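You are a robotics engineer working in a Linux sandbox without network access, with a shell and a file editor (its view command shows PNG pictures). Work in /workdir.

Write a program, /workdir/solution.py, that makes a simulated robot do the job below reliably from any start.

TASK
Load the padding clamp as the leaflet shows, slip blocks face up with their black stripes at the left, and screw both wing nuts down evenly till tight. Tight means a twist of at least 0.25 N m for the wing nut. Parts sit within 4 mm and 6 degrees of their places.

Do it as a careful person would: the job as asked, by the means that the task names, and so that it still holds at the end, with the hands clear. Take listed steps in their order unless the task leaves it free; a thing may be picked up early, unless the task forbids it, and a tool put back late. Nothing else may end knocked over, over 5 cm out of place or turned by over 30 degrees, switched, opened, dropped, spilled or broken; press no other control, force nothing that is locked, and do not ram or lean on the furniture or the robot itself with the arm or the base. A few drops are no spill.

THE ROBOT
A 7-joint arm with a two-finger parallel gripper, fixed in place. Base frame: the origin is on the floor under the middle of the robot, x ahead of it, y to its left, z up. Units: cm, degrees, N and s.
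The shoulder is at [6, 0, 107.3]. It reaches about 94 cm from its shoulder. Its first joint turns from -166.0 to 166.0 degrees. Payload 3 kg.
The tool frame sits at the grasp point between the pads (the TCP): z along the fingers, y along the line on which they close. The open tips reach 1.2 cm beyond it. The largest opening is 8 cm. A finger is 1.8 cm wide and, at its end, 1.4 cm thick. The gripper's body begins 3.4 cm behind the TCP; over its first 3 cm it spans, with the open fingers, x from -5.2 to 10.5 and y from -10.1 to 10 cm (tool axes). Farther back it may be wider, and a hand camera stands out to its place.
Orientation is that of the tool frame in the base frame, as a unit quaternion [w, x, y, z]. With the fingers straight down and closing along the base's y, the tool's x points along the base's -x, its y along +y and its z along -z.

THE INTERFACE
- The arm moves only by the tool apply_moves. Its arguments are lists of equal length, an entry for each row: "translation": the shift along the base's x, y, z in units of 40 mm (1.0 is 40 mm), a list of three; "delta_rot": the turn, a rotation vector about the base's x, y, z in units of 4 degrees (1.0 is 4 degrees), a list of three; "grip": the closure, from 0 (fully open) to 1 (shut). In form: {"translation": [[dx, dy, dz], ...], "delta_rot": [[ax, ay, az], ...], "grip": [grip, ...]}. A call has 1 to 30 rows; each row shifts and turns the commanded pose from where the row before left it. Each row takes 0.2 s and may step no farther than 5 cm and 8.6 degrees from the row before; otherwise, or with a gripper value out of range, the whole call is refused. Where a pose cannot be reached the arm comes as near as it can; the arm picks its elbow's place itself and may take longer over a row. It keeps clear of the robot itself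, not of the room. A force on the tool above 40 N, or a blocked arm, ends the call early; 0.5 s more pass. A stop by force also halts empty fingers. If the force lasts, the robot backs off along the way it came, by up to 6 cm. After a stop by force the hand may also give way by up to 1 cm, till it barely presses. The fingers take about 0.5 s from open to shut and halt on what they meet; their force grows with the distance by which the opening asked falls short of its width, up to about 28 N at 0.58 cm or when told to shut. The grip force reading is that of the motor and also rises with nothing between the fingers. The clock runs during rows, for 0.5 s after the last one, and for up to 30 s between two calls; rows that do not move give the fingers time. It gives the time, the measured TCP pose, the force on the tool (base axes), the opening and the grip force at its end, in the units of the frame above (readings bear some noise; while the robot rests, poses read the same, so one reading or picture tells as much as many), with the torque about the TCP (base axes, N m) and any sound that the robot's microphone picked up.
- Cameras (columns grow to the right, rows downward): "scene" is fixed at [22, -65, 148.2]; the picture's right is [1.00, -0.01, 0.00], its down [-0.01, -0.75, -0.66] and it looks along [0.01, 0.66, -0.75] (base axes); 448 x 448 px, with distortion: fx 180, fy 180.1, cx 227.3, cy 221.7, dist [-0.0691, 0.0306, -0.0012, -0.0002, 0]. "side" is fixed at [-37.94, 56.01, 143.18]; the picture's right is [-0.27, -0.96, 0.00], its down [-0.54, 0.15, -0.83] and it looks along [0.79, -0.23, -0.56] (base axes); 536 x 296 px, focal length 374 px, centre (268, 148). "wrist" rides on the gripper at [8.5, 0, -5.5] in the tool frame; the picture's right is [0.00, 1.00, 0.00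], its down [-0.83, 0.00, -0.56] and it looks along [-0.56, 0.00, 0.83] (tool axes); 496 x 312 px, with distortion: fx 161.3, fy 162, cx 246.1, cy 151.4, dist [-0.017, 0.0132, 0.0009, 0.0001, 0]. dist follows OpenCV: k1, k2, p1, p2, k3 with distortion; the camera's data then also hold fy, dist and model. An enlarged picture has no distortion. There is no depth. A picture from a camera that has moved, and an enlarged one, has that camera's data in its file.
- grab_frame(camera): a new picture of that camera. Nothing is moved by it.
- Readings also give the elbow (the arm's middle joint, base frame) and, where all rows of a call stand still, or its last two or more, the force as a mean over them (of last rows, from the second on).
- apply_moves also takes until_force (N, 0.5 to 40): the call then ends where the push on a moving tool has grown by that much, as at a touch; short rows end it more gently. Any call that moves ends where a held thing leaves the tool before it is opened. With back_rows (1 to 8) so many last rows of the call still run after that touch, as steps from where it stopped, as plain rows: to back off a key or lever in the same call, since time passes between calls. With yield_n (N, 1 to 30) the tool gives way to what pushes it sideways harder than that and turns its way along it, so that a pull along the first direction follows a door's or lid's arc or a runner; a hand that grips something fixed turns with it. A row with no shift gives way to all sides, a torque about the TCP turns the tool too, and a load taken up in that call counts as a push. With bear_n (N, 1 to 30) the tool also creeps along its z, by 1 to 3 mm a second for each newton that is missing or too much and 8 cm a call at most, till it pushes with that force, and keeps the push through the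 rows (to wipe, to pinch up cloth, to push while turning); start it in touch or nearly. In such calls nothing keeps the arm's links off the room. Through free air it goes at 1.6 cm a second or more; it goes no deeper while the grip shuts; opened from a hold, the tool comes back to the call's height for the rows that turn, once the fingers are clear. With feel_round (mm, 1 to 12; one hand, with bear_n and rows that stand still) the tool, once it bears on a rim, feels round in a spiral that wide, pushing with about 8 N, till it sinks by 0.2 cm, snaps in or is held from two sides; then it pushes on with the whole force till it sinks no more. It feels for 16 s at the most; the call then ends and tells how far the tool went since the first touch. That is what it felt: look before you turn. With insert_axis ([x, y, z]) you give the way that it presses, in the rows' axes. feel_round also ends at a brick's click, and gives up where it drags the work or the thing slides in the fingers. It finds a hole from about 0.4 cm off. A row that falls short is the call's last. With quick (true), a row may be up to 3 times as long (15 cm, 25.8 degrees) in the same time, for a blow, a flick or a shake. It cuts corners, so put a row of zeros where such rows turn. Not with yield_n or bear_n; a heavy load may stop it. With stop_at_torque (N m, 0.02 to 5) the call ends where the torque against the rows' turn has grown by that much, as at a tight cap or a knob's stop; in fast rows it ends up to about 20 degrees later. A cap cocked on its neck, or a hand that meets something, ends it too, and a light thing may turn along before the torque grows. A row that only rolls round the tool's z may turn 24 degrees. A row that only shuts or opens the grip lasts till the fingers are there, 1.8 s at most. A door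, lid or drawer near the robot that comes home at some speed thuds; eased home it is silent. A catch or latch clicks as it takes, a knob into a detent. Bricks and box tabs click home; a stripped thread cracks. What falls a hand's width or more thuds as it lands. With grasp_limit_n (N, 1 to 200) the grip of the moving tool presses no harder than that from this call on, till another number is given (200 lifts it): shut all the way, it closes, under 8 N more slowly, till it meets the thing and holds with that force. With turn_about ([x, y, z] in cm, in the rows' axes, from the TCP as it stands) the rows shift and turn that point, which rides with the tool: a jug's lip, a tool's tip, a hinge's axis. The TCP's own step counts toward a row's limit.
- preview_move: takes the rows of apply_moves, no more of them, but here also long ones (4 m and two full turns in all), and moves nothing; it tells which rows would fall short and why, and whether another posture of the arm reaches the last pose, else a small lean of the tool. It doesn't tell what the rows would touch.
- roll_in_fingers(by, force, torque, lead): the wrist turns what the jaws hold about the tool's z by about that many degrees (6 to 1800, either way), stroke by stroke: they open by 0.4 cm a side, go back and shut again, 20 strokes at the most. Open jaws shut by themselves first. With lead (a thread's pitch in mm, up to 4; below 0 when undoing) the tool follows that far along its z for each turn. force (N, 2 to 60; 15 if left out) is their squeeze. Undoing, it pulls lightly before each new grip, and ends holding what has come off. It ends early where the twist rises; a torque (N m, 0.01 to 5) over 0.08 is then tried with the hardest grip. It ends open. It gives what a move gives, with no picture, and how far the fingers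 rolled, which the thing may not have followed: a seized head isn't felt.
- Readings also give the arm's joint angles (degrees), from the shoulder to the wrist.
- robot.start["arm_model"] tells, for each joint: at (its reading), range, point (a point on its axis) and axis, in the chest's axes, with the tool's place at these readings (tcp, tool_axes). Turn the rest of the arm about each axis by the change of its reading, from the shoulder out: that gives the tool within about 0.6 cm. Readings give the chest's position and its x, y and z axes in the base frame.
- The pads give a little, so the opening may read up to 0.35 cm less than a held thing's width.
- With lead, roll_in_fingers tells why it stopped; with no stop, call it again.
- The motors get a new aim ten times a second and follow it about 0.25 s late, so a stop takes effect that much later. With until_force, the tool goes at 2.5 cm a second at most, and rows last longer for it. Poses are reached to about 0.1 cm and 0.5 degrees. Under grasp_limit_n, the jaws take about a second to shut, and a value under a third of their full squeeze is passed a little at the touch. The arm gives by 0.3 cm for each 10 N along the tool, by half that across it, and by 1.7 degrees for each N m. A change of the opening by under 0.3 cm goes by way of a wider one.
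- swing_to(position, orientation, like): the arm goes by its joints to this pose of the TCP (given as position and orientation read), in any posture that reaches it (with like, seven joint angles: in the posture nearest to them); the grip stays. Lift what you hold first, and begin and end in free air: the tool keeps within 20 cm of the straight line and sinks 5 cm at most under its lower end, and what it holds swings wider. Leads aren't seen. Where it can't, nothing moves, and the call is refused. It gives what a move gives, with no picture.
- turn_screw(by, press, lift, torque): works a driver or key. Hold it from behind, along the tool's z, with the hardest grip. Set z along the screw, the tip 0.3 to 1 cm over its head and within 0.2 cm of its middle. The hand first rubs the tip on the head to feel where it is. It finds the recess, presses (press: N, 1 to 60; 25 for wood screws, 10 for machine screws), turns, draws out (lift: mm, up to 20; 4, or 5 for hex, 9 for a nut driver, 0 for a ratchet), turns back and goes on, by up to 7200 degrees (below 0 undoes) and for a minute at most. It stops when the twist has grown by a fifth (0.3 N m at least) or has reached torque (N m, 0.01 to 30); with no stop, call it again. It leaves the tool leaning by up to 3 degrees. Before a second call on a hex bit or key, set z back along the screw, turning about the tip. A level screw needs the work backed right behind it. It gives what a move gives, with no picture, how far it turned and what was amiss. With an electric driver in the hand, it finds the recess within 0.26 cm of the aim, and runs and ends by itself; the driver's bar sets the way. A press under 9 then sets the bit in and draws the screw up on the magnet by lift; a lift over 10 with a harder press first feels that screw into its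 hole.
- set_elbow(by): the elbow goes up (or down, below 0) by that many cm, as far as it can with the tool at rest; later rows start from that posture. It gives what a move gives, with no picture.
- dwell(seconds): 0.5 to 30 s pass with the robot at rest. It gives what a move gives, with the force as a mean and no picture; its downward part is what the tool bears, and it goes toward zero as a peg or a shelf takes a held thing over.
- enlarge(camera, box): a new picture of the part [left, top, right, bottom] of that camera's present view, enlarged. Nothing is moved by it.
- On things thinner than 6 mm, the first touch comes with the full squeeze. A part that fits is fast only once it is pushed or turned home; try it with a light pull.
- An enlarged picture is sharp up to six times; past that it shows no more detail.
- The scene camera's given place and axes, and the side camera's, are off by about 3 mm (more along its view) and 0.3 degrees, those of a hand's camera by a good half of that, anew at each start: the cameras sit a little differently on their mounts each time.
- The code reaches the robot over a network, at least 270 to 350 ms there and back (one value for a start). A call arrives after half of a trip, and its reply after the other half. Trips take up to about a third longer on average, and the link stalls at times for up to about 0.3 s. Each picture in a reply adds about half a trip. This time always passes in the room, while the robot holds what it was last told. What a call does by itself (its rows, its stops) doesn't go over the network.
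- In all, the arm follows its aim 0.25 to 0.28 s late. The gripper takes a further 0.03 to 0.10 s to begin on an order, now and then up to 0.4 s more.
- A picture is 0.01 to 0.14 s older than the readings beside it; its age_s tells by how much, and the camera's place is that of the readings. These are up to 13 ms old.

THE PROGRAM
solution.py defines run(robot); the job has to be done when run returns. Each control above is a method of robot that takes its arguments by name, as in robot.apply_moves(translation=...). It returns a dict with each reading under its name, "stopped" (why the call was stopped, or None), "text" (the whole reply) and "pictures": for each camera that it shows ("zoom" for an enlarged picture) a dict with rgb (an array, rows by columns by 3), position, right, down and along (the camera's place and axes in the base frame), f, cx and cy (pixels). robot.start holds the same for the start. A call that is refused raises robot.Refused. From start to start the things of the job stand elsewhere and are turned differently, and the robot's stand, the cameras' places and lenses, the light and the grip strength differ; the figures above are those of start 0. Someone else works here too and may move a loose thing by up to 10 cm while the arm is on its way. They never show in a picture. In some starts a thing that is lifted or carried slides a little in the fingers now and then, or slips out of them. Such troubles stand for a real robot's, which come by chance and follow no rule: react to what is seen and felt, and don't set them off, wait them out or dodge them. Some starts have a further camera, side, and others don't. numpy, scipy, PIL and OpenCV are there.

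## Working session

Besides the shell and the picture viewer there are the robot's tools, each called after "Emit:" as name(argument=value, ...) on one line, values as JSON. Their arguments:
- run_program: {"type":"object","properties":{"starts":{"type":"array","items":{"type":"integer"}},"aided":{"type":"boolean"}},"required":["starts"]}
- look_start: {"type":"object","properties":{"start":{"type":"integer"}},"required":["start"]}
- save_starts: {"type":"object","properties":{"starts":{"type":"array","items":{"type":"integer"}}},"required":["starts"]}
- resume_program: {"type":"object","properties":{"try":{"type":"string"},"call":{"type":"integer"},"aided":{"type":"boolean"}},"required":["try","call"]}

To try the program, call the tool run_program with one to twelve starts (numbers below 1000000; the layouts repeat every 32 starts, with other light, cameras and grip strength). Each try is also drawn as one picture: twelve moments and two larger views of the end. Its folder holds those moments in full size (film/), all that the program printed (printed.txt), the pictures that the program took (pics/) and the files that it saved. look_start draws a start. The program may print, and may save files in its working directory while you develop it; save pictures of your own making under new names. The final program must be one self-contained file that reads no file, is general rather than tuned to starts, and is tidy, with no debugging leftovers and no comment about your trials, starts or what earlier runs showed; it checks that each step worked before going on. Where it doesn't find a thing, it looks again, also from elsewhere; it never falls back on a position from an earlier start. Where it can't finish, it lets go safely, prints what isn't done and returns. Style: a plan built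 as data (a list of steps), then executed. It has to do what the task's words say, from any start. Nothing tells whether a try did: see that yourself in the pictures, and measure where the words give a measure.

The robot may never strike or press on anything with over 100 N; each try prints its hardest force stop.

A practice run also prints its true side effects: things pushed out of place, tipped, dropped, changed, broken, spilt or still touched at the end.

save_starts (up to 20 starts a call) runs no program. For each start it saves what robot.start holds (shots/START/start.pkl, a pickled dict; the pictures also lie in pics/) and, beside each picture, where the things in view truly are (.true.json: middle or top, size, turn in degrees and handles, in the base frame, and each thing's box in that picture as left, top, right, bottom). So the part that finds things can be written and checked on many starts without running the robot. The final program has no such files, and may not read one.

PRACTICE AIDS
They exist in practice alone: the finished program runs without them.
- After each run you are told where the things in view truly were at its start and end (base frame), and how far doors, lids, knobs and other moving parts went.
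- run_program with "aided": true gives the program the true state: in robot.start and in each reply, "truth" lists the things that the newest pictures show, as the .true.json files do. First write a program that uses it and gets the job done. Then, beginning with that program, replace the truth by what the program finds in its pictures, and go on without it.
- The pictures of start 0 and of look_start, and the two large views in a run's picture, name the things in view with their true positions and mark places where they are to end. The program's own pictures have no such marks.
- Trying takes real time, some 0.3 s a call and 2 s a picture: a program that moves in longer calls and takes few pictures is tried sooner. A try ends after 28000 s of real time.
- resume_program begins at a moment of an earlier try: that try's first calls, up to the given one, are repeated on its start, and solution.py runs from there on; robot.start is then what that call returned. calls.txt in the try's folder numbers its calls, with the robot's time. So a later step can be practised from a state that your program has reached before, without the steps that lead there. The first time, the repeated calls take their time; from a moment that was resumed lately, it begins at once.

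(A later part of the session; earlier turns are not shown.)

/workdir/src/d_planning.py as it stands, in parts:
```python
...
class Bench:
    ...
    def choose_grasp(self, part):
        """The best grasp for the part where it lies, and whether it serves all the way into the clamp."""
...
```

Emit:
run_program(starts=[1], aided=true)

```text
start 1: the program ran to its end; ended at 1444 s after 588 calls; force stops 0; side effects: none; picture: runs/026_start1/film.png
truly, at the start (base frame, cm): yellow slip block middle [28.4, 60.6, 76.8], turned -35.0 degrees; pink slip block middle [24.4, 50.7, 76.8], turned -33.0 degrees; white slip block middle [63.2, 14.3, 76.8], turned -65.0 degrees; green slip block middle [65.6, 25.4, 76.8], turned 138.0 degrees; plywood pressing board middle [80.3, 30.5, 76.8], turned -17.0 degrees; brown clamp bar middle [43.4, 30.9, 76.7], turned 145.0 degrees; wing nut middle [32.4, 68.1, 77.0], turned 46.0 degrees; wing nut middle [32.0, 75.9, 77.0], turned 60.0 degrees; padding clamp middle [47.5, 44.7, 81.9], turned -45.0 degrees; leaflet middle [59.4, 56.6, 89.3], turned -45.0 degrees
truly, at the end (base frame, cm): yellow slip block middle [47.6, 44.7, 78.3], turned -45.0 degrees; pink slip block middle [47.6, 44.8, 79.9], turned -45.0 degrees; white slip block middle [47.4, 44.7, 81.5], turned -45.0 degrees; green slip block middle [47.5, 44.6, 83.1], turned -45.0 degrees; plywood pressing board middle [47.5, 44.8, 84.7], turned -45.0 degrees; brown clamp bar middle [47.5, 44.8, 86.2], turned 135.0 degrees; wing nut middle [40.6, 51.6, 88.0], turned 153.0 degrees; wing nut middle [54.4, 37.7, 88.0], turned -109.0 degrees; padding clamp middle [47.5, 44.7, 81.9], turned -45.0 degrees; leaflet middle [59.4, 56.6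, 89.3], turned -45.0 degrees; red wrapped booklet pack middle [70.1, 70.9, 91.3], turned 133.0 degrees; red wrapped booklet pack middle [70.4, 71.0, 94.7], turned 135.0 degrees; red wrapped booklet pack middle [70.3, 70.8, 98.1], turned 135.0 degrees; red wrapped booklet pack middle [70.0, 71.2, 87.9], turned 135.0 degrees; red wrapped booklet pack middle [70.0, 71.0, 84.5], turned 132.0 degrees; red wrapped booklet pack middle [70.3, 71.0, 81.1], turned 132.0 degrees
Trouble: the yellow slip block has slid too far in the fingers
Trouble: stopped in row 7: the held thing left the tool; the commanded pose is now the measured one
Trouble: the yellow slip block has slid too far in the fingers
Trouble: the clamp bar does not lie in its place
Trouble: stopped in row 3: the held thing left the tool; the commanded pose is now the measured one
Trouble: stopped in row 3: the held thing left the tool; the commanded pose is now the measured one
Trouble: stopped in row 3: the held thing left the tool; the commanded pose is now the measured one
Trouble: stopped in row 3: the held thing left the tool; the commanded pose is now the measured one
Trouble: stopped in row 3: the held thing left the tool; the commanded pose is now the measured one
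Not done: screw both wing nuts down evenly till tight; take the hand away
```

```bash
cd /workdir; grep -v '^   #.*as was ask' $(ls -d runs/*/ | tail -1)log.txt | tr -s ' ' | cut -c1-230 | head -120
```

```text
 fit attempt/find_clamp v0 padding clamp q 0.92 [ 47.33 45.02 0. 134.98 0. 0. ] d [ 0.2 -1.75 0. -0.02 0. 0. ] 
 fit find_clamp/face_clamp v1 leaflet q 0.94 [ 0.01 -0.08 0. -0.23 0. 0. ] d [ 8.93 0.05 0. -0.19 -0. 0. ] err [ -0.33 -16.8 -0.07] -0.3 tilt 0
 fit find_parts/recognise v7 yellow slip block q 0.60 [ -23.19 -1.89 0. -170.41 -0. -0. ] d [ 0.16 -0.33 0. 3.59 -0. -0. ] err [1.56 0.39 0. ] 179.6 tilt 0
 fit find_parts/recognise v7 pink slip block q 0.94 [-20.74 -12.1 0. 12.12 0. 0. ] d [-0.11 0.12 0. 0.12 0. 0. ] err [-0.16 -0. 0. ] 0.1 tilt 0
 fit recognise/confirm v8 pink slip block q 0.89 [-20.75 -12.13 0. 12.23 0. 0. ] d [-0.01 -0.02 0. 0.11 0. 0. ] err [-0.17 -0.03 0. ] 0.2 tilt 0
 fit find_parts/recognise v7 white slip block q 0.42 [ 1.22 5.37 0. 176.49 0. 0. ] d [ 0.25 -0.32 0. 8.49 0. 0. ] err [-31.37 15.75 0. ] -163.5 tilt 0
 fit find_parts/recognise v7 white slip block q 0.44 [ 0.8 4.74 0. -176.6 0. -0. ] d [ -12.32 0.45 0. -170.6 0. -0. ] err [-31.8 15.12 0. ] -156.6 tilt 0
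 fit find_parts/recognise v7 white slip block q 0.34 [-0.69 4.1 0. -0.59 -0. 0. ] d [ 1.11 -0.1 0. -0.59 -0. 0. ] err [-33.28 14.48 0. ] 19.4 tilt 0
 fit find_parts/recognise v7 white slip block q 0.34 [-0.62 4.19 0. 10.34 0. -0. ] d [ -12.79 0.55 0. -175.66 0. -0. ] err [-33.21 14.58 0. ] 30.3 tilt 0
 fit find_parts/recognise v7 white slip block q 0.24 [-6.52 1.63 0. 88.08 0. -0. ] d [-11.43 -0.32 0. 178.08 0. -0. ] err [-39.11 12.01 0. ] 108.1 tilt 0
 fit find_parts/recognise v7 white slip block q 0.26 [12.01 4.82 0. 27.53 -0. -0. ] d [ -11.37 -0.43 0. -176.47 -0. -0. ] err [-20.58 15.2 0. ] 47.5 tilt 0
 fit find_parts/recognise v7 white slip block q 0.19 [ -9.55 -23.48 -0. -89.94 -0. 0. ] d [ -10.88 -0.65 -0. -179.94 -0. 0. ] err [-42.14 -13.09 0. ] -70.0 tilt 0
 fit find_parts/recognise v7 white slip block q 0.18 [ 21.38 -11.87 -0. 89.97 0. -0. ] d [ 0.73 -0.38 -0. -0.03 0. -0. ] err [-11.21 -1.48 0. ] 109.9 tilt 0
 fit find_parts/recognise v7 green slip block q 0.55 [24.57 -1. 0. 3.26 -0. 0. ] d [ 0.77 -0.4 0. 3.26 -0. 0. ] err [-1.87 -0.16 0. ] -179.8 tilt 0
 fit find_parts/recognise v7 pressing board q 0.41 [ 11.1 -11.63 0. 9.77 -0. 0. ] d [ 0.22 0.54 0. -2.23 -0. 0. ] err [-22.12 -24.79 0. ] -18.3 tilt 0
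 fit find_parts/recognise v7 pressing board q 0.45 [ 2.05 -14.38 -0. -0.03 0. 0. ] d [-0.15 -0.98 -0. -0.03 0. 0. ] err [-31.16 -27.54 0. ] -28.1 tilt 0
 fit find_parts/recognise v7 pressing board q 0.30 [ 8.91 -12. 0. 9.6 -0. -0. ] d [ 0.82 0.44 0. -2.4 -0. -0. ] err [-24.31 -25.16 0. ] -18.4 tilt 0
 fit find_parts/recognise v7 pressing board q 0.26 [ 5.58 -12.56 -0. 9.42 0. -0. ] d [ 0.26 0.39 -0. -2.58 0. -0. ] err [-27.64 -25.72 0. ] -18.6 tilt 0
 fit find_parts/recognise v7 clamp bar q 0.97 [ 6.69 -12.66 0. 9.43 -0. 0. ] d [ 0.07 -0.08 0. -2.57 -0. 0. ] err [-0.17 -0. 0. ] -0.6 tilt 0
 fit recognise/confirm v9 clamp bar q 0.94 [ 6.7 -12.67 0. 9.47 -0. -0. ] d [ 0.01 -0.02 0. 0.03 -0. -0. ] err [-0.15 -0.02 0. ] -0.6 tilt 0
 fit find_parts/recognise v10 yellow slip block q 0.86 [ 26.42 -0.79 0. -176.72 -0. -0. ] d [-0.02 -0.21 0. 3.28 -0. -0. ] err [51.18 1.49 0. ] 173.3 tilt 0
 fit find_parts/recognise v10 yellow slip block q 0.47 [31.62 12.39 0. 27.96 -0. -0. ] d [-0.23 0.35 0. -2.04 -0. -0. ] err [56.38 14.66 0. ] 17.9 tilt 0
 fit find_parts/recognise v10 yellow slip block q 0.40 [51.25 10.34 0. 1.93 -0. 0. ] d [ 0.05 0.14 0. 1.93 -0. 0. ] err [76.01 12.61 0. ] -8.1 tilt 0
 fit find_parts/recognise v10 white slip block q 0.99 [ 32.54 -10.39 0. -19.59 -0. 0. ] d [ 0.07 0.24 0. -1.59 -0. 0. ] err [-0.05 -0.01 0. ] 0.4 tilt 0
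 fit recognise/confirm v11 white slip block q 0.97 [ 32.55 -10.4 0. -19.6 -0. 0. ] d [ 0.01 -0.01 0. -0.01 -0. 0. ] err [-0.05 -0.02 0. ] 0.4 tilt 0
 fit find_parts/recognise v10 green slip block q 0.86 [ 26.42 -0.79 0. -176.72 -0. -0. ] d [-0.02 -0.21 0. 3.28 -0. -0. ] err [-0.02 0.05 0. ] 0.3 tilt 0
 fit recognise/confirm v12 green slip block q 0.91 [ 26.44 -0.81 0. -176.72 -0. -0. ] d [-0.02 0.03 0. 0.01 -0. -0. ] err [0. 0.03 0. ] 0.3 tilt 0
 fit find_parts/recognise v10 pressing board q 0.96 [33.19 13.23 0. 27.91 -0. 0. ] d [ 0.3 0.55 0. -2.09 -0. 0. ] err [-0.03 0.07 0. ] -0.1 tilt 0
 fit recognise/confirm v13 pressing board q 0.96 [33.18 13.16 0. 28.02 -0. 0. ] d [-0.04 -0.06 0. 0.11 -0. 0. ] err [-0.04 -0.01 0. ] -0.0 tilt 0
 fit find_parts/recognise v14 yellow slip block q 0.90 [-24.89 -2.28 -0. 9.84 0. 0. ] d [-0.02 0.34 -0. -2.16 0. 0. ] err [-0.14 0. 0. ] -0.2 tilt 0
 fit recognise/confirm v15 yellow slip block q 0.95 [-24.89 -2.3 -0. 9.85 0. 0. ] d [ 0. -0.03 -0. 0.02 0. 0. ] err [-0.13 -0.03 -0. ] -0.2 tilt 0
 fit recognise/confirm v16 wing nut q 0.68 [-27.42 5.74 0. 90.76 -0. 0. ] d [ 0.01 -0.12 0. 90.76 -0. 0. ] err [-0.18 -0.12 0.03] -0.3 tilt 0
 fit recognise/confirm v17 wing nut q 0.70 [-33.22 11.03 0. 105.54 0. 0. ] d [ 0.06 -0.12 0. 105.54 0. 0. ] err [-0.18 -0.06 0.03] 0.5 tilt 0
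choose_grasp #31 t63 [-31.14 -5.37 37.76 90.05 0.02 0.26] w 8.02 j3 2.4 yellow slip block [ 1.14 0. 1.62 -180. 20. 0. ] w5.4 c0.5 True
 fit pick/confirm v18 yellow slip block q 0.98 [-24.78 -2.17 0. 9.78 0. 0. ] d [ 0.13 0.11 0. -0.07 0. 0. ] err [-0.02 0.1 0. ] -0.2 tilt 0
pick #36 t79 [-23.59 -1.99 1.79 189.79 19.78 -0.12] w 5.35 j3 5.2 ([0.4, 0.4, -0.1], 40.0)
 fit insert/gauge_hold v19 yellow slip block q 0.91 [-0.01 0.01 10.82 -0.01 -3.62 1.13] d [ 0.09 0.08 -0.29 0.15 -3.04 1.01] err [0.02 0.07 0.01] -0.0 tilt 4
! insert #39 the yellow slip block has slid too far in the fingers
lower #42 t100 [-20.91 0.65 2.1 210.19 16.37 1.01] w 5.34 j3 4.6 True
put_down #45 t105 [-21. 0.55 8.15 210.19 16.37 1.01] w 8.01 j3 6.7 ([0.4, -0.5, -0.5], 0.1)
recover #48 t109 [-20.92 0.6 14.22 210.19 16.37 1.01] w 8.01 j3 8.6 ([-0.8, 1.1, 0.5], 0.0)
 fit check_seat/confirm v20 yellow slip block q 0.07 [ -11.76 -0.17 1.76 -179.76 1.38 -0.24] d [ -11.76 -0.17 0.16 -179.76 1.38 -0.24] err [10.22 -0.23 1.76] 150.2 tilt 0
 fit find_parts/recognise v21 yellow slip block q 0.95 [-22.2 0.08 0. 29.99 0. 0. ] d [-0.21 0.44 0. -0.01 0. 0. ] err [-0.2 0.02 0. ] -0.0 tilt 0
 fit recognise/confirm v22 yellow slip block q 0.90 [-22.18 0.04 0. 29.97 0. 0. ] d [ 0. -0.04 0. -0.02 0. 0. ] err [-0.18 -0.01 0. ] -0.1 tilt 0
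 fit find_parts/recognise v21 pink slip block q 0.94 [-20.74 -12.1 0. 12.24 0. 0. ] d [-0.12 0.13 0. 0.24 0. 0. ] err [-0.16 0. 0. ] 0.2 tilt 0
 fit recognise/confirm v23 pink slip block q 0.90 [-20.75 -12.12 0. 12.33 0. 0. ] d [-0.01 -0.02 0. 0.09 0. 0. ] err [-0.16 -0.01 0. ] 0.3 tilt 0
 fit find_parts/recognise v21 white slip block q 0.33 [ 1.17 5.26 0. 177.44 0. 0. ] d [ 0.28 -0.21 0. 9.44 0. 0. ] err [-31.42 15.65 0. ] -162.6 tilt 0
 fit find_parts/recognise v21 white slip block q 0.33 [-1.42 4.14 0. -0.3 -0. 0. ] d [ 0.38 -0.06 0. -0.3 -0. 0. ] err [-34.01 14.52 0. ] 19.7 tilt 0
 fit find_parts/recognise v21 white slip block q 0.33 [ 1.16 5.26 0. 177.45 0. 0. ] d [ -11.74 0.23 0. -170.55 0. 0. ] err [-31.43 15.65 0. ] -162.6 tilt 0
 fit find_parts/recognise v21 white slip block q 0.26 [12.12 4.58 -0. 25.15 0. 0. ] d [ -11.37 -0.17 -0. -178.85 0. 0. ] err [-20.47 14.97 0. ] 45.1 tilt 0
 fit find_parts/recognise v21 white slip block q 0.24 [-6.59 1.65 0. 87.78 0. -0. ] d [-11.45 -0.39 0. 177.78 0. -0. ] err [-39.19 12.04 0. ] 107.8 tilt 0
 fit find_parts/recognise v21 white slip block q 0.16 [ -9.74 -24.16 0. -89.85 -0. 0. ] d [-11. 2.25 0. 162.15 -0. 0. ] err [-42.33 -13.77 0. ] -69.9 tilt 0
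 fit find_parts/recognise v21 white slip block q 0.17 [ 21.55 -11.78 -0. 89.72 -0. -0. ] d [ 0.42 -0.55 -0. -0.28 -0. -0. ] err [-11.04 -1.39 0. ] 109.7 tilt 0
 fit find_parts/recognise v21 white slip block q 0.11 [-11.74 4.73 -0. -89.11 0. 0. ] d [-0.13 0.06 -0. 0.89 0. 0. ] err [-44.33 15.11 0. ] -69.1 tilt 0
 fit find_parts/recognise v21 green slip block q 0.54 [24.55 -0.91 0. 3.45 -0. 0. ] d [ 0.75 -0.31 0. 3.45 -0. 0. ] err [-1.89 -0.07 0. ] -179.6 tilt 0
 fit find_parts/recognise v21 pressing board q 0.40 [ 11.1 -11.57 -0. 9.59 0. 0. ] d [ 0.14 0.21 -0. -2.41 0. 0. ] err [-22.12 -24.73 0. ] -18.4 tilt 0
 fit find_parts/recognise v21 pressing board q 0.44 [ 2.26 -14.33 -0. 0.02 0. 0. ] d [ 0.06 -0.93 -0. 0.02 0. 0. ] err [-30.96 -27.49 0. ] -28.0 tilt 0
 fit find_parts/recognise v21 pressing board q 0.30 [ 8.97 -11.93 -0. 9.58 0. -0. ] d [ 0.89 0.5 -0. -2.42 0. -0. ] err [-24.25 -25.09 0. ] -18.4 tilt 0
 fit find_parts/recognise v21 pressing board q 0.33 [ 5.44 -12.53 -0. 9.43 0. -0. ] d [ 0.14 0.45 -0. -2.57 0. -0. ] err [-27.78 -25.69 0. ] -18.6 tilt 0
 fit find_parts/recognise v21 clamp bar q 0.97 [ 6.68 -12.61 0. 9.53 -0. 0. ] d [ 0.08 -0.02 0. -2.47 -0. 0. ] err [-0.17 0.05 0. ] -0.5 tilt 0
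 fit recognise/confirm v24 clamp bar q 0.95 [ 6.7 -12.62 0. 9.56 -0. 0. ] d [ 0.01 -0.01 0. 0.04 -0. -0. ] err [-0.15 0.04 0. ] -0.5 tilt 0
 fit find_parts/recognise v25 white slip block q 0.99 [ 32.56 -10.38 0. -19.58 -0. 0. ] d [ 0.09 0.26 0. -1.58 -0. 0. ] err [-0.03 0. 0. ] 0.4 tilt 0
 fit recognise/confirm v26 white slip block q 0.98 [ 32.57 -10.4 0. -19.57 -0. 0. ] d [ 0.01 -0.01 0. 0.01 -0. 0. ] err [-0.02 -0.01 0. ] 0.4 tilt 0
 fit find_parts/recognise v25 green slip block q 0.86 [ 26.44 -0.79 0. -176.64 -0. -0. ] d [-0.04 -0.21 0. 3.36 -0. -0. ] err [0. 0.05 0. ] 0.3 tilt 0
 fit recognise/confirm v27 green slip block q 0.90 [ 26.45 -0.81 0. -176.67 -0. -0. ] d [-0.01 0.02 0. -0.03 -0. -0. ] err [0.01 0.03 0. ] 0.3 tilt 0
 fit find_parts/recognise v25 pressing board q 0.97 [33.19 13.23 0. 27.96 -0. 0. ] d [ 0.31 0.55 0. -2.04 -0. 0. ] err [-0.02 0.07 0. ] -0.1 tilt 0
 fit recognise/confirm v28 pressing board q 0.96 [33.19 13.17 0. 28.06 -0. 0. ] d [-0.03 -0.05 0. 0.1 -0. 0. ] err [-0.03 0.01 0. ] 0.0 tilt 0
 fit recognise/confirm v30 wing nut q 0.69 [-33.16 11.08 0. 105.34 0. 0. ] d [ -0.01 -0.06 0. 105.34 0. 0. ] err [-0.12 -0. 0.03] 0.3 tilt 0
 fit recognise/confirm v31 wing nut q 0.71 [-27.36 5.79 0. 90.67 -0. 0. ] d [ 0.07 -0.06 0. 90.67 -0. 0. ] err [-0.13 -0.06 0.03] -0.4 tilt 0
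choose_grasp #66 t144 [-31.03 -5.35 37.9 89.8 -0.13 0.32] w 8.01 j3 2.6 yellow slip block [ 0.42 0. 1.58 -180. 16. 0. ] w5.4 c0.2 True
 fit pick/confirm v32 yellow slip block q 0.98 [-21.98 0.08 0. 29.93 0. 0. ] d [ 0.19 -0.06 0. -0.04 0. 0. ] err [0.02 0.03 0. ] -0.1 tilt 0
pick #71 t158 [-21.49 0.41 1.53 210.05 16. -0.02] w 5.35 j3 6.2 ([-0.3, 0.9, -0.4], 39.3)
 #72 stopped in row 7: the held thing left the tool; the commanded pose is [-0.1, -0.3, 0.0]
! insert #72 stopped in row 7: the held thing left the tool; the commanded pose is now the measured one
recover #75 t166 [-21.58 0.38 20.28 210.02 15.85 -0.23] w 7.97 j3 10.9 ([-0.5, -0.3, -1.1], 0.0)
 fit check_seat/confirm v33 yellow slip block q 0.07 [ -11.84 -0.21 1.62 -179.72 0.48 -0.5 ] d [ -11.84 -0.21 0.02 -179.72 0.48 -0.5 ] err [10.02 -0.42 1.62] 150.3 tilt 0
 fit find_parts/recognise v34 yellow slip block q 0.96 [-22.03 0.2 0. 29.77 0. 0. ] d [ 0. 0.47 0. -0.23 0. 0. ] err [-0.17 0. 0. ] -0.3 tilt 0
 fit recognise/confirm v35 yellow slip block q 0.91 [-22.02 0.18 0. 29.83 0. 0. ] d [-0. -0.03 0. 0.05 0. 0. ] err [-0.16 -0.02 0. ] -0.2 tilt 0
 fit find_parts/recognise v34 pink slip block q 0.94 [-20.69 -12.14 0. 12.21 0. 0. ] d [-0.07 0.07 0. 0.21 0. 0. ] err [-0.11 -0.04 0. ] 0.2 tilt 0
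 fit recognise/confirm v36 pink slip block q 0.90 [-20.69 -12.16 0. 12.29 0. 0. ] d [-0.01 -0.01 0. 0.08 0. 0. ] err [-0.11 -0.06 0. ] 0.3 tilt 0
 fit find_parts/recognise v34 white slip block q 0.39 [ 1.25 5.3 0. 177.1 0. 0. ] d [ 0.2 -0.27 0. 9.1 0. 0. ] err [-31.34 15.69 0. ] -162.9 tilt 0
 fit find_parts/recognise v34 white slip block q 0.47 [ 0.62 4.78 0. -176.97 -0. -0. ] d [ -12.5 0.48 0. -170.97 -0. -0. ] err [-31.97 15.17 0. ] -157.0 tilt 0
 fit find_parts/recognise v34 white slip block q 0.33 [-0.93 4.07 0. -0.31 -0. 0. ] d [ 0.47 -0.13 0. -0.31 -0. 0. ] err [-33.53 14.46 0. ] 19.7 tilt 0
 fit find_parts/recognise v34 white slip block q 0.30 [12.01 4.94 0. 28.49 -0. -0. ] d [ -11.42 -0.54 0. -175.51 -0. -0. ] err [-20.58 15.33 0. ] 48.5 tilt 0
 fit find_parts/recognise v34 white slip block q 0.26 [-6.62 1.63 -0. 89.93 -0. -0. ] d [-11.43 -0.42 -0. 179.93 -0. -0. ] err [-39.22 12.01 0. ] 109.9 tilt 0
 fit find_parts/recognise v34 white slip block q 0.13 [ -8.93 -23.7 -0. -81.18 -0. 0. ] d [ -11.1 -1.27 -0. -171.18 -0. 0. ] err [-41.52 -13.31 0. ] -61.2 tilt 0
 fit find_parts/recognise v34 white slip block q 0.18 [ 21.48 -11.87 -0. 89.62 0. 0. ] d [ 0.73 -0.48 -0. -0.38 0. 0. ] err [-11.11 -1.49 0. ] 109.6 tilt 0
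 fit find_parts/recognise v34 white slip block q 0.22 [-11.73 4.45 0. -94.2 -0. -0. ] d [ 0.15 0.07 0. -4.2 -0. -0. ] err [-44.32 14.83 0. ] -74.2 tilt 0
 fit find_parts/recognise v34 green slip block q 0.55 [24.62 -0.98 0. 3.4 -0. 0. ] d [ 0.82 -0.38 0. 3.4 -0. 0. ] err [-1.81 -0.14 0. ] -179.6 tilt 0
 fit find_parts/recognise v34 pressing board q 0.46 [ 11.18 -11.65 -0. 9.46 0. -0. ] d [-0.1 0.59 -0. -2.54 0. -0. ] err [-22.04 -24.81 0. ] -18.6 tilt 0
 fit find_parts/recognise v34 pressing board q 0.47 [ 2.15 -13.17 -0. 9.47 0. -0. ] d [-0.05 0.23 -0. 9.47 0. -0. ] err [-31.07 -26.33 0. ] -18.6 tilt 0
 fit find_parts/recognise v34 pressing board q 0.37 [ 8.96 -12. 0. 9.7 -0. -0. ] d [ 0.87 0.43 0. -2.3 -0. -0. ] err [-24.26 -25.16 0. ] -18.3 tilt 0
 fit find_parts/recognise v34 pressing board q 0.33 [ 6.25 -12.48 -0. 9.54 -0. -0. ] d [ 0.94 0.33 -0. -2.46 -0. -0. ] err [-26.97 -25.64 0. ] -18.5 tilt 0
 fit find_parts/recognise v34 clamp bar q 0.97 [ 6.74 -12.67 0. 9.5 -0. 0. ] d [-0.27 -0.01 0. -2.5 -0. 0. ] err [-0.11 -0.01 0. ] -0.5 tilt 0
 fit recognise/confirm v37 clamp bar q 0.94 [ 6.75 -12.68 0. 9.52 -0. 0. ] d [ 0.01 -0.01 0. 0.02 -0. -0. ] err [-0.11 -0.02 0. ] -0.5 tilt 0
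 fit find_parts/recognise v38 white slip block q 0.99 [ 32.57 -10.43 0. -19.56 -0. 0. ] d [ 0.11 0.22 0. -1.56 -0. 0. ] err [-0.02 -0.04 0. ] 0.4 tilt 0
 fit recognise/confirm v39 white slip block q 0.98 [ 32.59 -10.44 0. -19.56 -0. 0. ] d [ 0.02 -0.01 0. -0. -0. 0. ] err [-0. -0.06 0. ] 0.4 tilt 0
 fit find_parts/recognise v38 green slip block q 0.84 [ 26.45 -0.83 0. -176.65 -0. -0. ] d [-0.05 -0.17 0. 3.35 -0. -0. ] err [0.01 0.01 0. ] 0.3 tilt 0
 fit recognise/confirm v40 green slip block q 0.92 [ 26.48 -0.86 0. -176.68 -0. -0. ] d [-0.03 0.03 0. -0.02 -0. -0. ] err [ 0.04 -0.02 0. ] 0.3 tilt 0
 fit find_parts/recognise v38 pressing board q 0.96 [33.2 13.18 0. 27.97 -0. 0. ] d [ 0.29 0.5 0. -2.03 -0. 0. ] err [-0.02 0.01 0. ] -0.1 tilt 0
 fit recognise/confirm v41 pressing board q 0.96 [33.22 13.13 0. 28.11 -0. 0. ] d [-0.01 -0.05 0. 0.13 -0. 0. ] err [ 0. -0.03 0. ] 0.1 tilt 0
 fit recognise/confirm v43 wing nut q 0.68 [-33.15 11.06 0. 105.45 0. 0. ] d [ -0. -0.08 0. 105.45 0. 0. ] err [-0.11 -0.03 0.03] 0.4 tilt 0
 fit recognise/confirm v44 wing nut q 0.71 [-27.35 5.78 0. 90.73 -0. 0. ] d [-0.07 -0.08 0. 90.73 -0. 0. ] err [-0.12 -0.07 0.03] -0.3 tilt 0
choose_grasp #93 t200 [-31.18 -5.29 37.7 90.05 -0.13 0.32] w 7.97 j3 2.4 yellow slip block [ 0.42 0. 1.58 -180. 16. 0. ] w5.4 c0.2 True
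 fit pick/confirm v45 yellow slip block q 0.98 [-21.88 0.24 0. 29.83 0. 0. ] d [ 0.15 -0.01 0. 0. 0. 0. ] err [-0.02 0.04 0. ] -0.2 tilt 0
pick #98 t215 [-21.65 0.46 1.49 209.94 15.77 -0. ] w 5.38 j3 6.3 ([-0.1, 0.6, -0.1], 40.1)
 fit insert/gauge_hold v46 yellow slip block q 0.96 [ 0.01 0.04 11.14 -0.12 0.03 0.99] d [-0.01 0.15 0.01 0.08 0.22 0.72] err [0.02 0.02 0.04] -0.1 tilt 1
! insert #101 the yellow slip block has slid too far in the fingers
lower #104 t237 [-21.85 0.15 2.41 210.19 15.89 0.95] w 5.32 j3 7.1 True
put_down #107 t241 [-21.82 0.12 8.54 210.19 15.89 0.95] w 8.01 j3 9.4 ([-0.5, -0.3, 0.2], 0.1)
recover #110 t246 [-21.83 0.13 14.6 210.19 15.89 0.95] w 8.01 j3 11.4 ([0.7, 0.2, 0.1], 0.2)
 fit check_seat/confirm v47 yellow slip block q 0.08 [ -11.76 -0.27 1.8 -178.4 2.01 -0.97] d [ -11.76 -0.27 0.2 -178.4 2.01 -0.97] err [10.29 -0.27 1.8 ] 151.6 tilt 0
 fit find_parts/recognise v48 yellow slip block q 0.95 [-22.25 0.03 0. 29.92 0. 0. ] d [ 0.08 0.23 0. -0.08 0. 0. ] err [-0.18 0.05 0. ] -0.1 tilt 0
 fit recognise/confirm v49 yellow slip block q 0.91 [-22.22 0. 0. 29.92 0. 0. ] d [ 0.01 -0.04 0. 0.01 0. 0. ] err [-0.15 0.01 0. ] -0.1 tilt 0
 fit find_parts/recognise v48 pink slip block q 0.94 [-20.74 -12.12 0. 12.12 0. 0. ] d [-0.12 0.11 0. 0.12 0. 0. ] err [-0.16 -0.01 0. ] 0.1 tilt 0
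 fit recognise/confirm v50 pink slip block q 0.90 [-20.74 -12.14 0. 12.25 0. 0. ] d [-0. -0.02 0. 0.13 0. 0. ] err [-0.16 -0.03 0. ] 0.2 tilt 0
 fit find_parts/recognise v48 white slip block q 0.29 [ 1.28 5.15 0. 177.94 -0. 0. ] d [ 0.15 -0.12 0. 9.94 -0. 0. ] err [-31.31 15.53 0. ] -162.1 tilt 0
 fit find_parts/recognise v48 white slip block q 0.39 [ 0.74 4.78 0. -177.46 0. -0. ] d [ -12.37 0.49 0. -171.46 0. -0. ] err [-31.85 15.16 0. ] -157.5 tilt 0
 fit find_parts/recognise v48 white slip block q 0.33 [ -13.55 3.92 -0. -176.46 -0. -0. ] d [ -12.15 -0.28 -0. -176.46 -0. -0. ] err [-46.14 14.31 0. ] -156.5 tilt 0
 fit find_parts/recognise v48 white slip block q 0.26 [-6.53 1.61 0. 87.53 0. -0. ] d [-11.41 -0.33 0. 177.53 0. -0. ] err [-39.12 11.99 0. ] 107.5 tilt 0
```

```bash
cd /workdir; cat > dev/lg.sh <<'E'
#!/bin/bash
# lg.sh rundir [grep pattern]
grep -v -e 'recognise' -e '^   #.*as was ask' -e '^lower' -e '^recover' /workdir/runs/$1/log.txt | grep -E "${2:-.}" | tr -s ' ' | sed -e 's/\[ /[/g; s/ \]/]/g; s/-0\. /0 /g; s/\. / /g; s/-0\.\]/0]/g; s/\.\]/]/g; s/ 0 0\]/]/g; s/ slip block//; s/; the commanded.*one//; s/ fit //; s/\/confirm//; s/insert\/gauge_hold/gauge/; s/^choose_grasp.*j3 [-0-9.]* /G /; s/stopped in row//' | cut -c1-170
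E
chmod +x dev/lg.sh; dev/lg.sh 026_start1 'gauge|check_seat|stroke|pull|^!|#[0-9]* stopped|nut' | tail -n +10; grep '^lower' runs/026_start1/log.txt | tail -3
```

```text
gauge v62 yellow q 0.95 [0.08 0.19 11.16 -0.2 0.19 0.59] d [0.03 0.21 0.01 0.09 0.17 0.55] err [0.02 0.11 0.06] -0.2 tilt 0
check_seat v63 yellow q 0.99 [0.06 0.09 1.66 -0.31 0.07 0] d [0.06 0.09 0.06 -0.31 0.07 0] err [0 0.03 0.06] -0.3 tilt 0
gauge v65 pink q 0.88 [0 -0.09 10.79 -0.13 0.77 0.44] d [-0.04 -0.07 -0.45 0.11 0.57 0.51] err [-0.05 -0.02 -0.01] -0.2 tilt 1
check_seat v66 pink q 0.97 [0 0.09 3.24 0.01 -0.19 0.55] d [0 0.09 0.04 0.01 -0.19 0.55] err [0.01 -0.06 0.04] -0.0 tilt 0
gauge v68 white q 0.90 [0.07 0.12 10.71 0.09 -4.44 0.44] d [0.18 0.16 -0.29 0.15 -4.3 0.73] err [0.09 0.05 0.11] 0.1 tilt 5
check_seat v69 white q 0.99 [-0.01 -0.04 4.84 -0.41 0.03 -0.1] d [-0.01 -0.04 0.04 -0.41 0.03 -0.1] err [0.07 0.03 0.04] -0.4 tilt 0
gauge v71 green q 0.90 [-0.08 0.09 11.03 -0.08 0.39 0.66] d [0.01 0.06 0.03 0.07 0.45 0.77] err [0.08 0.09 0.03] -0.1 tilt 0
check_seat v72 green q 0.99 [0 -0.06 6.43 0.11 0.22 0.01] d [0 -0.06 0.03 0.11 0.22 0.01] err [0.02 0.09 0.03] 0.1 tilt 0
gauge v74 pressing board q 0.91 [0.17 -0.09 11.15 0.17 0.17 -0.05] d [0.06 0.01 0.05 -0.05 0 -0.05] err [0.11 0.13 0.05] 0.1 tilt 0
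gauge v75 pressing board q 0.93 [-0.09 0.03 10.68 0.32 0.01 0.2] d [-0.02 0.01 -0.43 0.12 0.22 -0.03] err [0.07 0.03 0.08] 0.3 tilt 0
check_seat v76 pressing board q 0.95 [0.02 0.06 8.08 -0.12 0.94 -0.49] d [0.02 0.06 0.08 -0.12 0.94 -0.49] err [0.19 0.07 0.08] -0.1 tilt 0
gauge v78 clamp bar q 0.84 [0.2 0.24 13.74 0.6 -0.06 -0.54] d [0.08 0.16 0.1 0.4 -0.27 -0.47] err [0.14 0.04 0.04] -0.4 tilt 0
check_seat v79 clamp bar q 0.91 [0.01 -0.05 9.74 0.08 -0.35 -5.55] d [0.01 -0.05 0.14 0.08 -0.35 -5.55] err [0.09 -0.05 0.13] 0.1 tilt 0
check_seat v80 clamp bar q 0.86 [-0.11 -0.02 9.66 -0.08 0.37 -2.14] d [-0.11 -0.02 0.06 -0.08 0.37 -2.14] err [-0.03 -0.06 0.06] -0.1 tilt 0
G right wing nut [0.01 0 1.45 0 5 0] w1.8 c0.2 False
pick v86 wing nut q 0.79 [-33.11 11 0 -74.55] d [0 0.09 0 0.29] err [-0.08 -0.09 0.03] 0.4 tilt 0
G right wing nut [0 0 1.38 0] w1.8 c0.0 True
pick v87 wing nut q 0.67 [-32.2 -0.04 0 -74.52] d [-0.01 -0.2 0 0.03] err [-0.09 -0.03 0.03] -0.5 tilt 0
G left wing nut [0 0 1.38 0] w1.8 c0.0 True
pick v88 wing nut q 0.78 [-27.3 5.79 0 -89.21] d [-0.06 0.1 0 -0.02] err [-0.07 -0.07 0.03] -0.2 tilt 0
stroke #292 t643 [9.79 0.03 12.56 -2.11 -0.1 0.05] w 5.59 j3 -25.7 right wing nut turned 420 drag 0.03 False
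stroke #302 t668 [-9.77 0.01 12.44 16.2 -0.06 -0.22] w 5.58 j3 -23.6 left wing nut turned 420 drag 0.10 False
stroke #310 t688 [-9.82 -0.01 12.45 16.31 -0.14 -0.08] w 5.63 j3 -24.8 left wing nut turned 600 drag 0.03 False
stroke #319 t713 [9.88 -0.04 12.51 -2.01 -0.05 -0.11] w 5.61 j3 -38.3 right wing nut turned 600 drag 0.05 False
stroke #329 t739 [-9.72 0.09 12.61 16.42 -0.08 0.14] w 5.6 j3 -37.5 left wing nut turned 780 drag 0.04 False
stroke #338 t763 [9.78 -0.01 12.45 -1.75 -0.05 -0.11] w 5.58 j3 -48.9 right wing nut turned 780 drag 0.02 False
stroke #348 t789 [-9.75 0.01 12.48 16.2 0.06 0.22] w 5.6 j3 -47.6 left wing nut turned 960 drag 0.03 False
stroke #357 t814 [9.78 -0.04 12.37 -2.01 0.11 -0.05] w 5.58 j3 -56.3 right wing nut turned 960 drag 0.04 False
stroke #367 t840 [-9.8 0.07 12.42 16.2 -0.11 0.03] w 5.62 j3 -54.2 left wing nut turned 1140 drag 0.01 False
stroke #376 t864 [9.8 0.02 12.52 -2.16 -0.01 0.26] w 5.6 j3 -60.7 right wing nut turned 1140 drag 0.00 False
stroke #386 t890 [-9.79 -0.03 12.49 16.31 -0.08 0.14] w 5.6 j3 -58.7 left wing nut turned 1320 drag 0.04 False
stroke #395 t915 [9.84 0.02 12.48 -2.01 0.11 -0.05] w 5.62 j3 -64.3 right wing nut turned 1320 drag 0.00 False
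stroke #405 t941 [-9.84 0.05 12.67 16.53 0.28 0.17] w 5.63 j3 -61.2 left wing nut turned 1500 drag 0.03 False
stroke #414 t965 [9.75 -0.01 12.45 -1.64 0.11 -0.05] w 5.57 j3 -65.5 right wing nut turned 1500 drag 0.07 False
stroke #424 t992 [-9.75 0.07 12.43 16.06 -0.06 -0.22] w 5.6 j3 -63.7 left wing nut turned 1680 drag 0.06 False
stroke #433 t1016 [9.9 0.04 12.52 -1.64 -0.01 0.26] w 5.61 j3 -67.3 right wing nut turned 1680 drag 0.03 False
stroke #441 t1037 [9.86 0.04 12.47 -1.39 -0.05 -0.11] w 5.56 j3 -66.8 right wing nut turned 1860 drag 0.06 False
stroke #451 t1063 [-9.89 -0.01 12.49 16.42 -0.36 -0.03] w 5.59 j3 -64.9 left wing nut turned 1860 drag 0.04 False
stroke #461 t1094 [9.73 0.06 12.48 88.56 0.17 -0.43] w 5.58 j3 -57.2 right wing nut turned 1949 drag 0.03 False
stroke #471 t1126 [-9.86 -0.03 12.52 106.36 -0.14 -0.22] w 5.59 j3 -55.5 left wing nut turned 1950 drag 0.01 False
stroke #481 t1156 [9.72 0.07 12.49 -1.65 0.22 -0.35] w 5.57 j3 -68.1 right wing nut turned 2040 drag 0.01 False
stroke #491 t1186 [-9.82 0.05 12.55 16.78 0.17 0.19] w 5.59 j3 -65.2 left wing nut turned 2039 drag 0.08 False
stroke #500 t1214 [-9.8 -0.01 12.43 106.72 -0.06 0.1] w 5.59 j3 -53.7 left wing nut turned 2129 drag 0.01 False
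stroke #510 t1244 [9.77 0.01 12.48 88.71 -0.26 0.02] w 5.58 j3 -60.4 right wing nut turned 2129 drag 0.00 False
stroke #520 t1274 [-9.69 0.01 12.49 16.53 0.08 -0.14] w 5.57 j3 -68.7 left wing nut turned 2219 drag 0.03 False
 #529  3: the held thing left the tool; the commanded pose is [-0.5, -0.2, 0.0]
! stroke #529  3: the held thing left the tool
 #542  3: the held thing left the tool; the commanded pose is [-1.3, -1.0, 0.0]
! stroke #542  3: the held thing left the tool
 #554  3: the held thing left the tool; the commanded pose is [0.5, -0.4, -0.7]
! stroke #554  3: the held thing left the tool
 #566  3: the held thing left the tool; the commanded pose is [-0.6, -0.4, -0.3]
! stroke #566  3: the held thing left the tool
 #576  14: the torque grew by the amount asked; the commanded [-0.9, -0.9, 0.4]
pull_up #581 t1432 [-9.74 0.01 12.51 171.43 -0.1 0.05] w 2.01 j3 -44.0 (0.3, False)
 #582  10: the torque grew by the amount asked; the commanded [-0.3, -0.4, 0.6]
pull_up #584 t1438 [-9.73 -0.01 12.51 153 -0.19 0.13] w 2.18 j3 -46.8 (1.29, True)
 #585  3: the held thing left the tool; the commanded pose is [0.7, 0.4, 0.3]
! stroke #585  3: the held thing left the tool
lower #253 t545 [-32.12  -0.08   1.57 285.34   5.03   0.01] w 1.68 j3 23.3 False
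lower #266 t571 [  9.8    0.06  12.96 263.09   0.07   0.15] w 1.7 j3 22.2 True
lower #280 t610 [ -9.9   -0.09  13.2  281.33  -0.16   0.05] w 1.68 j3 28.2 True
```

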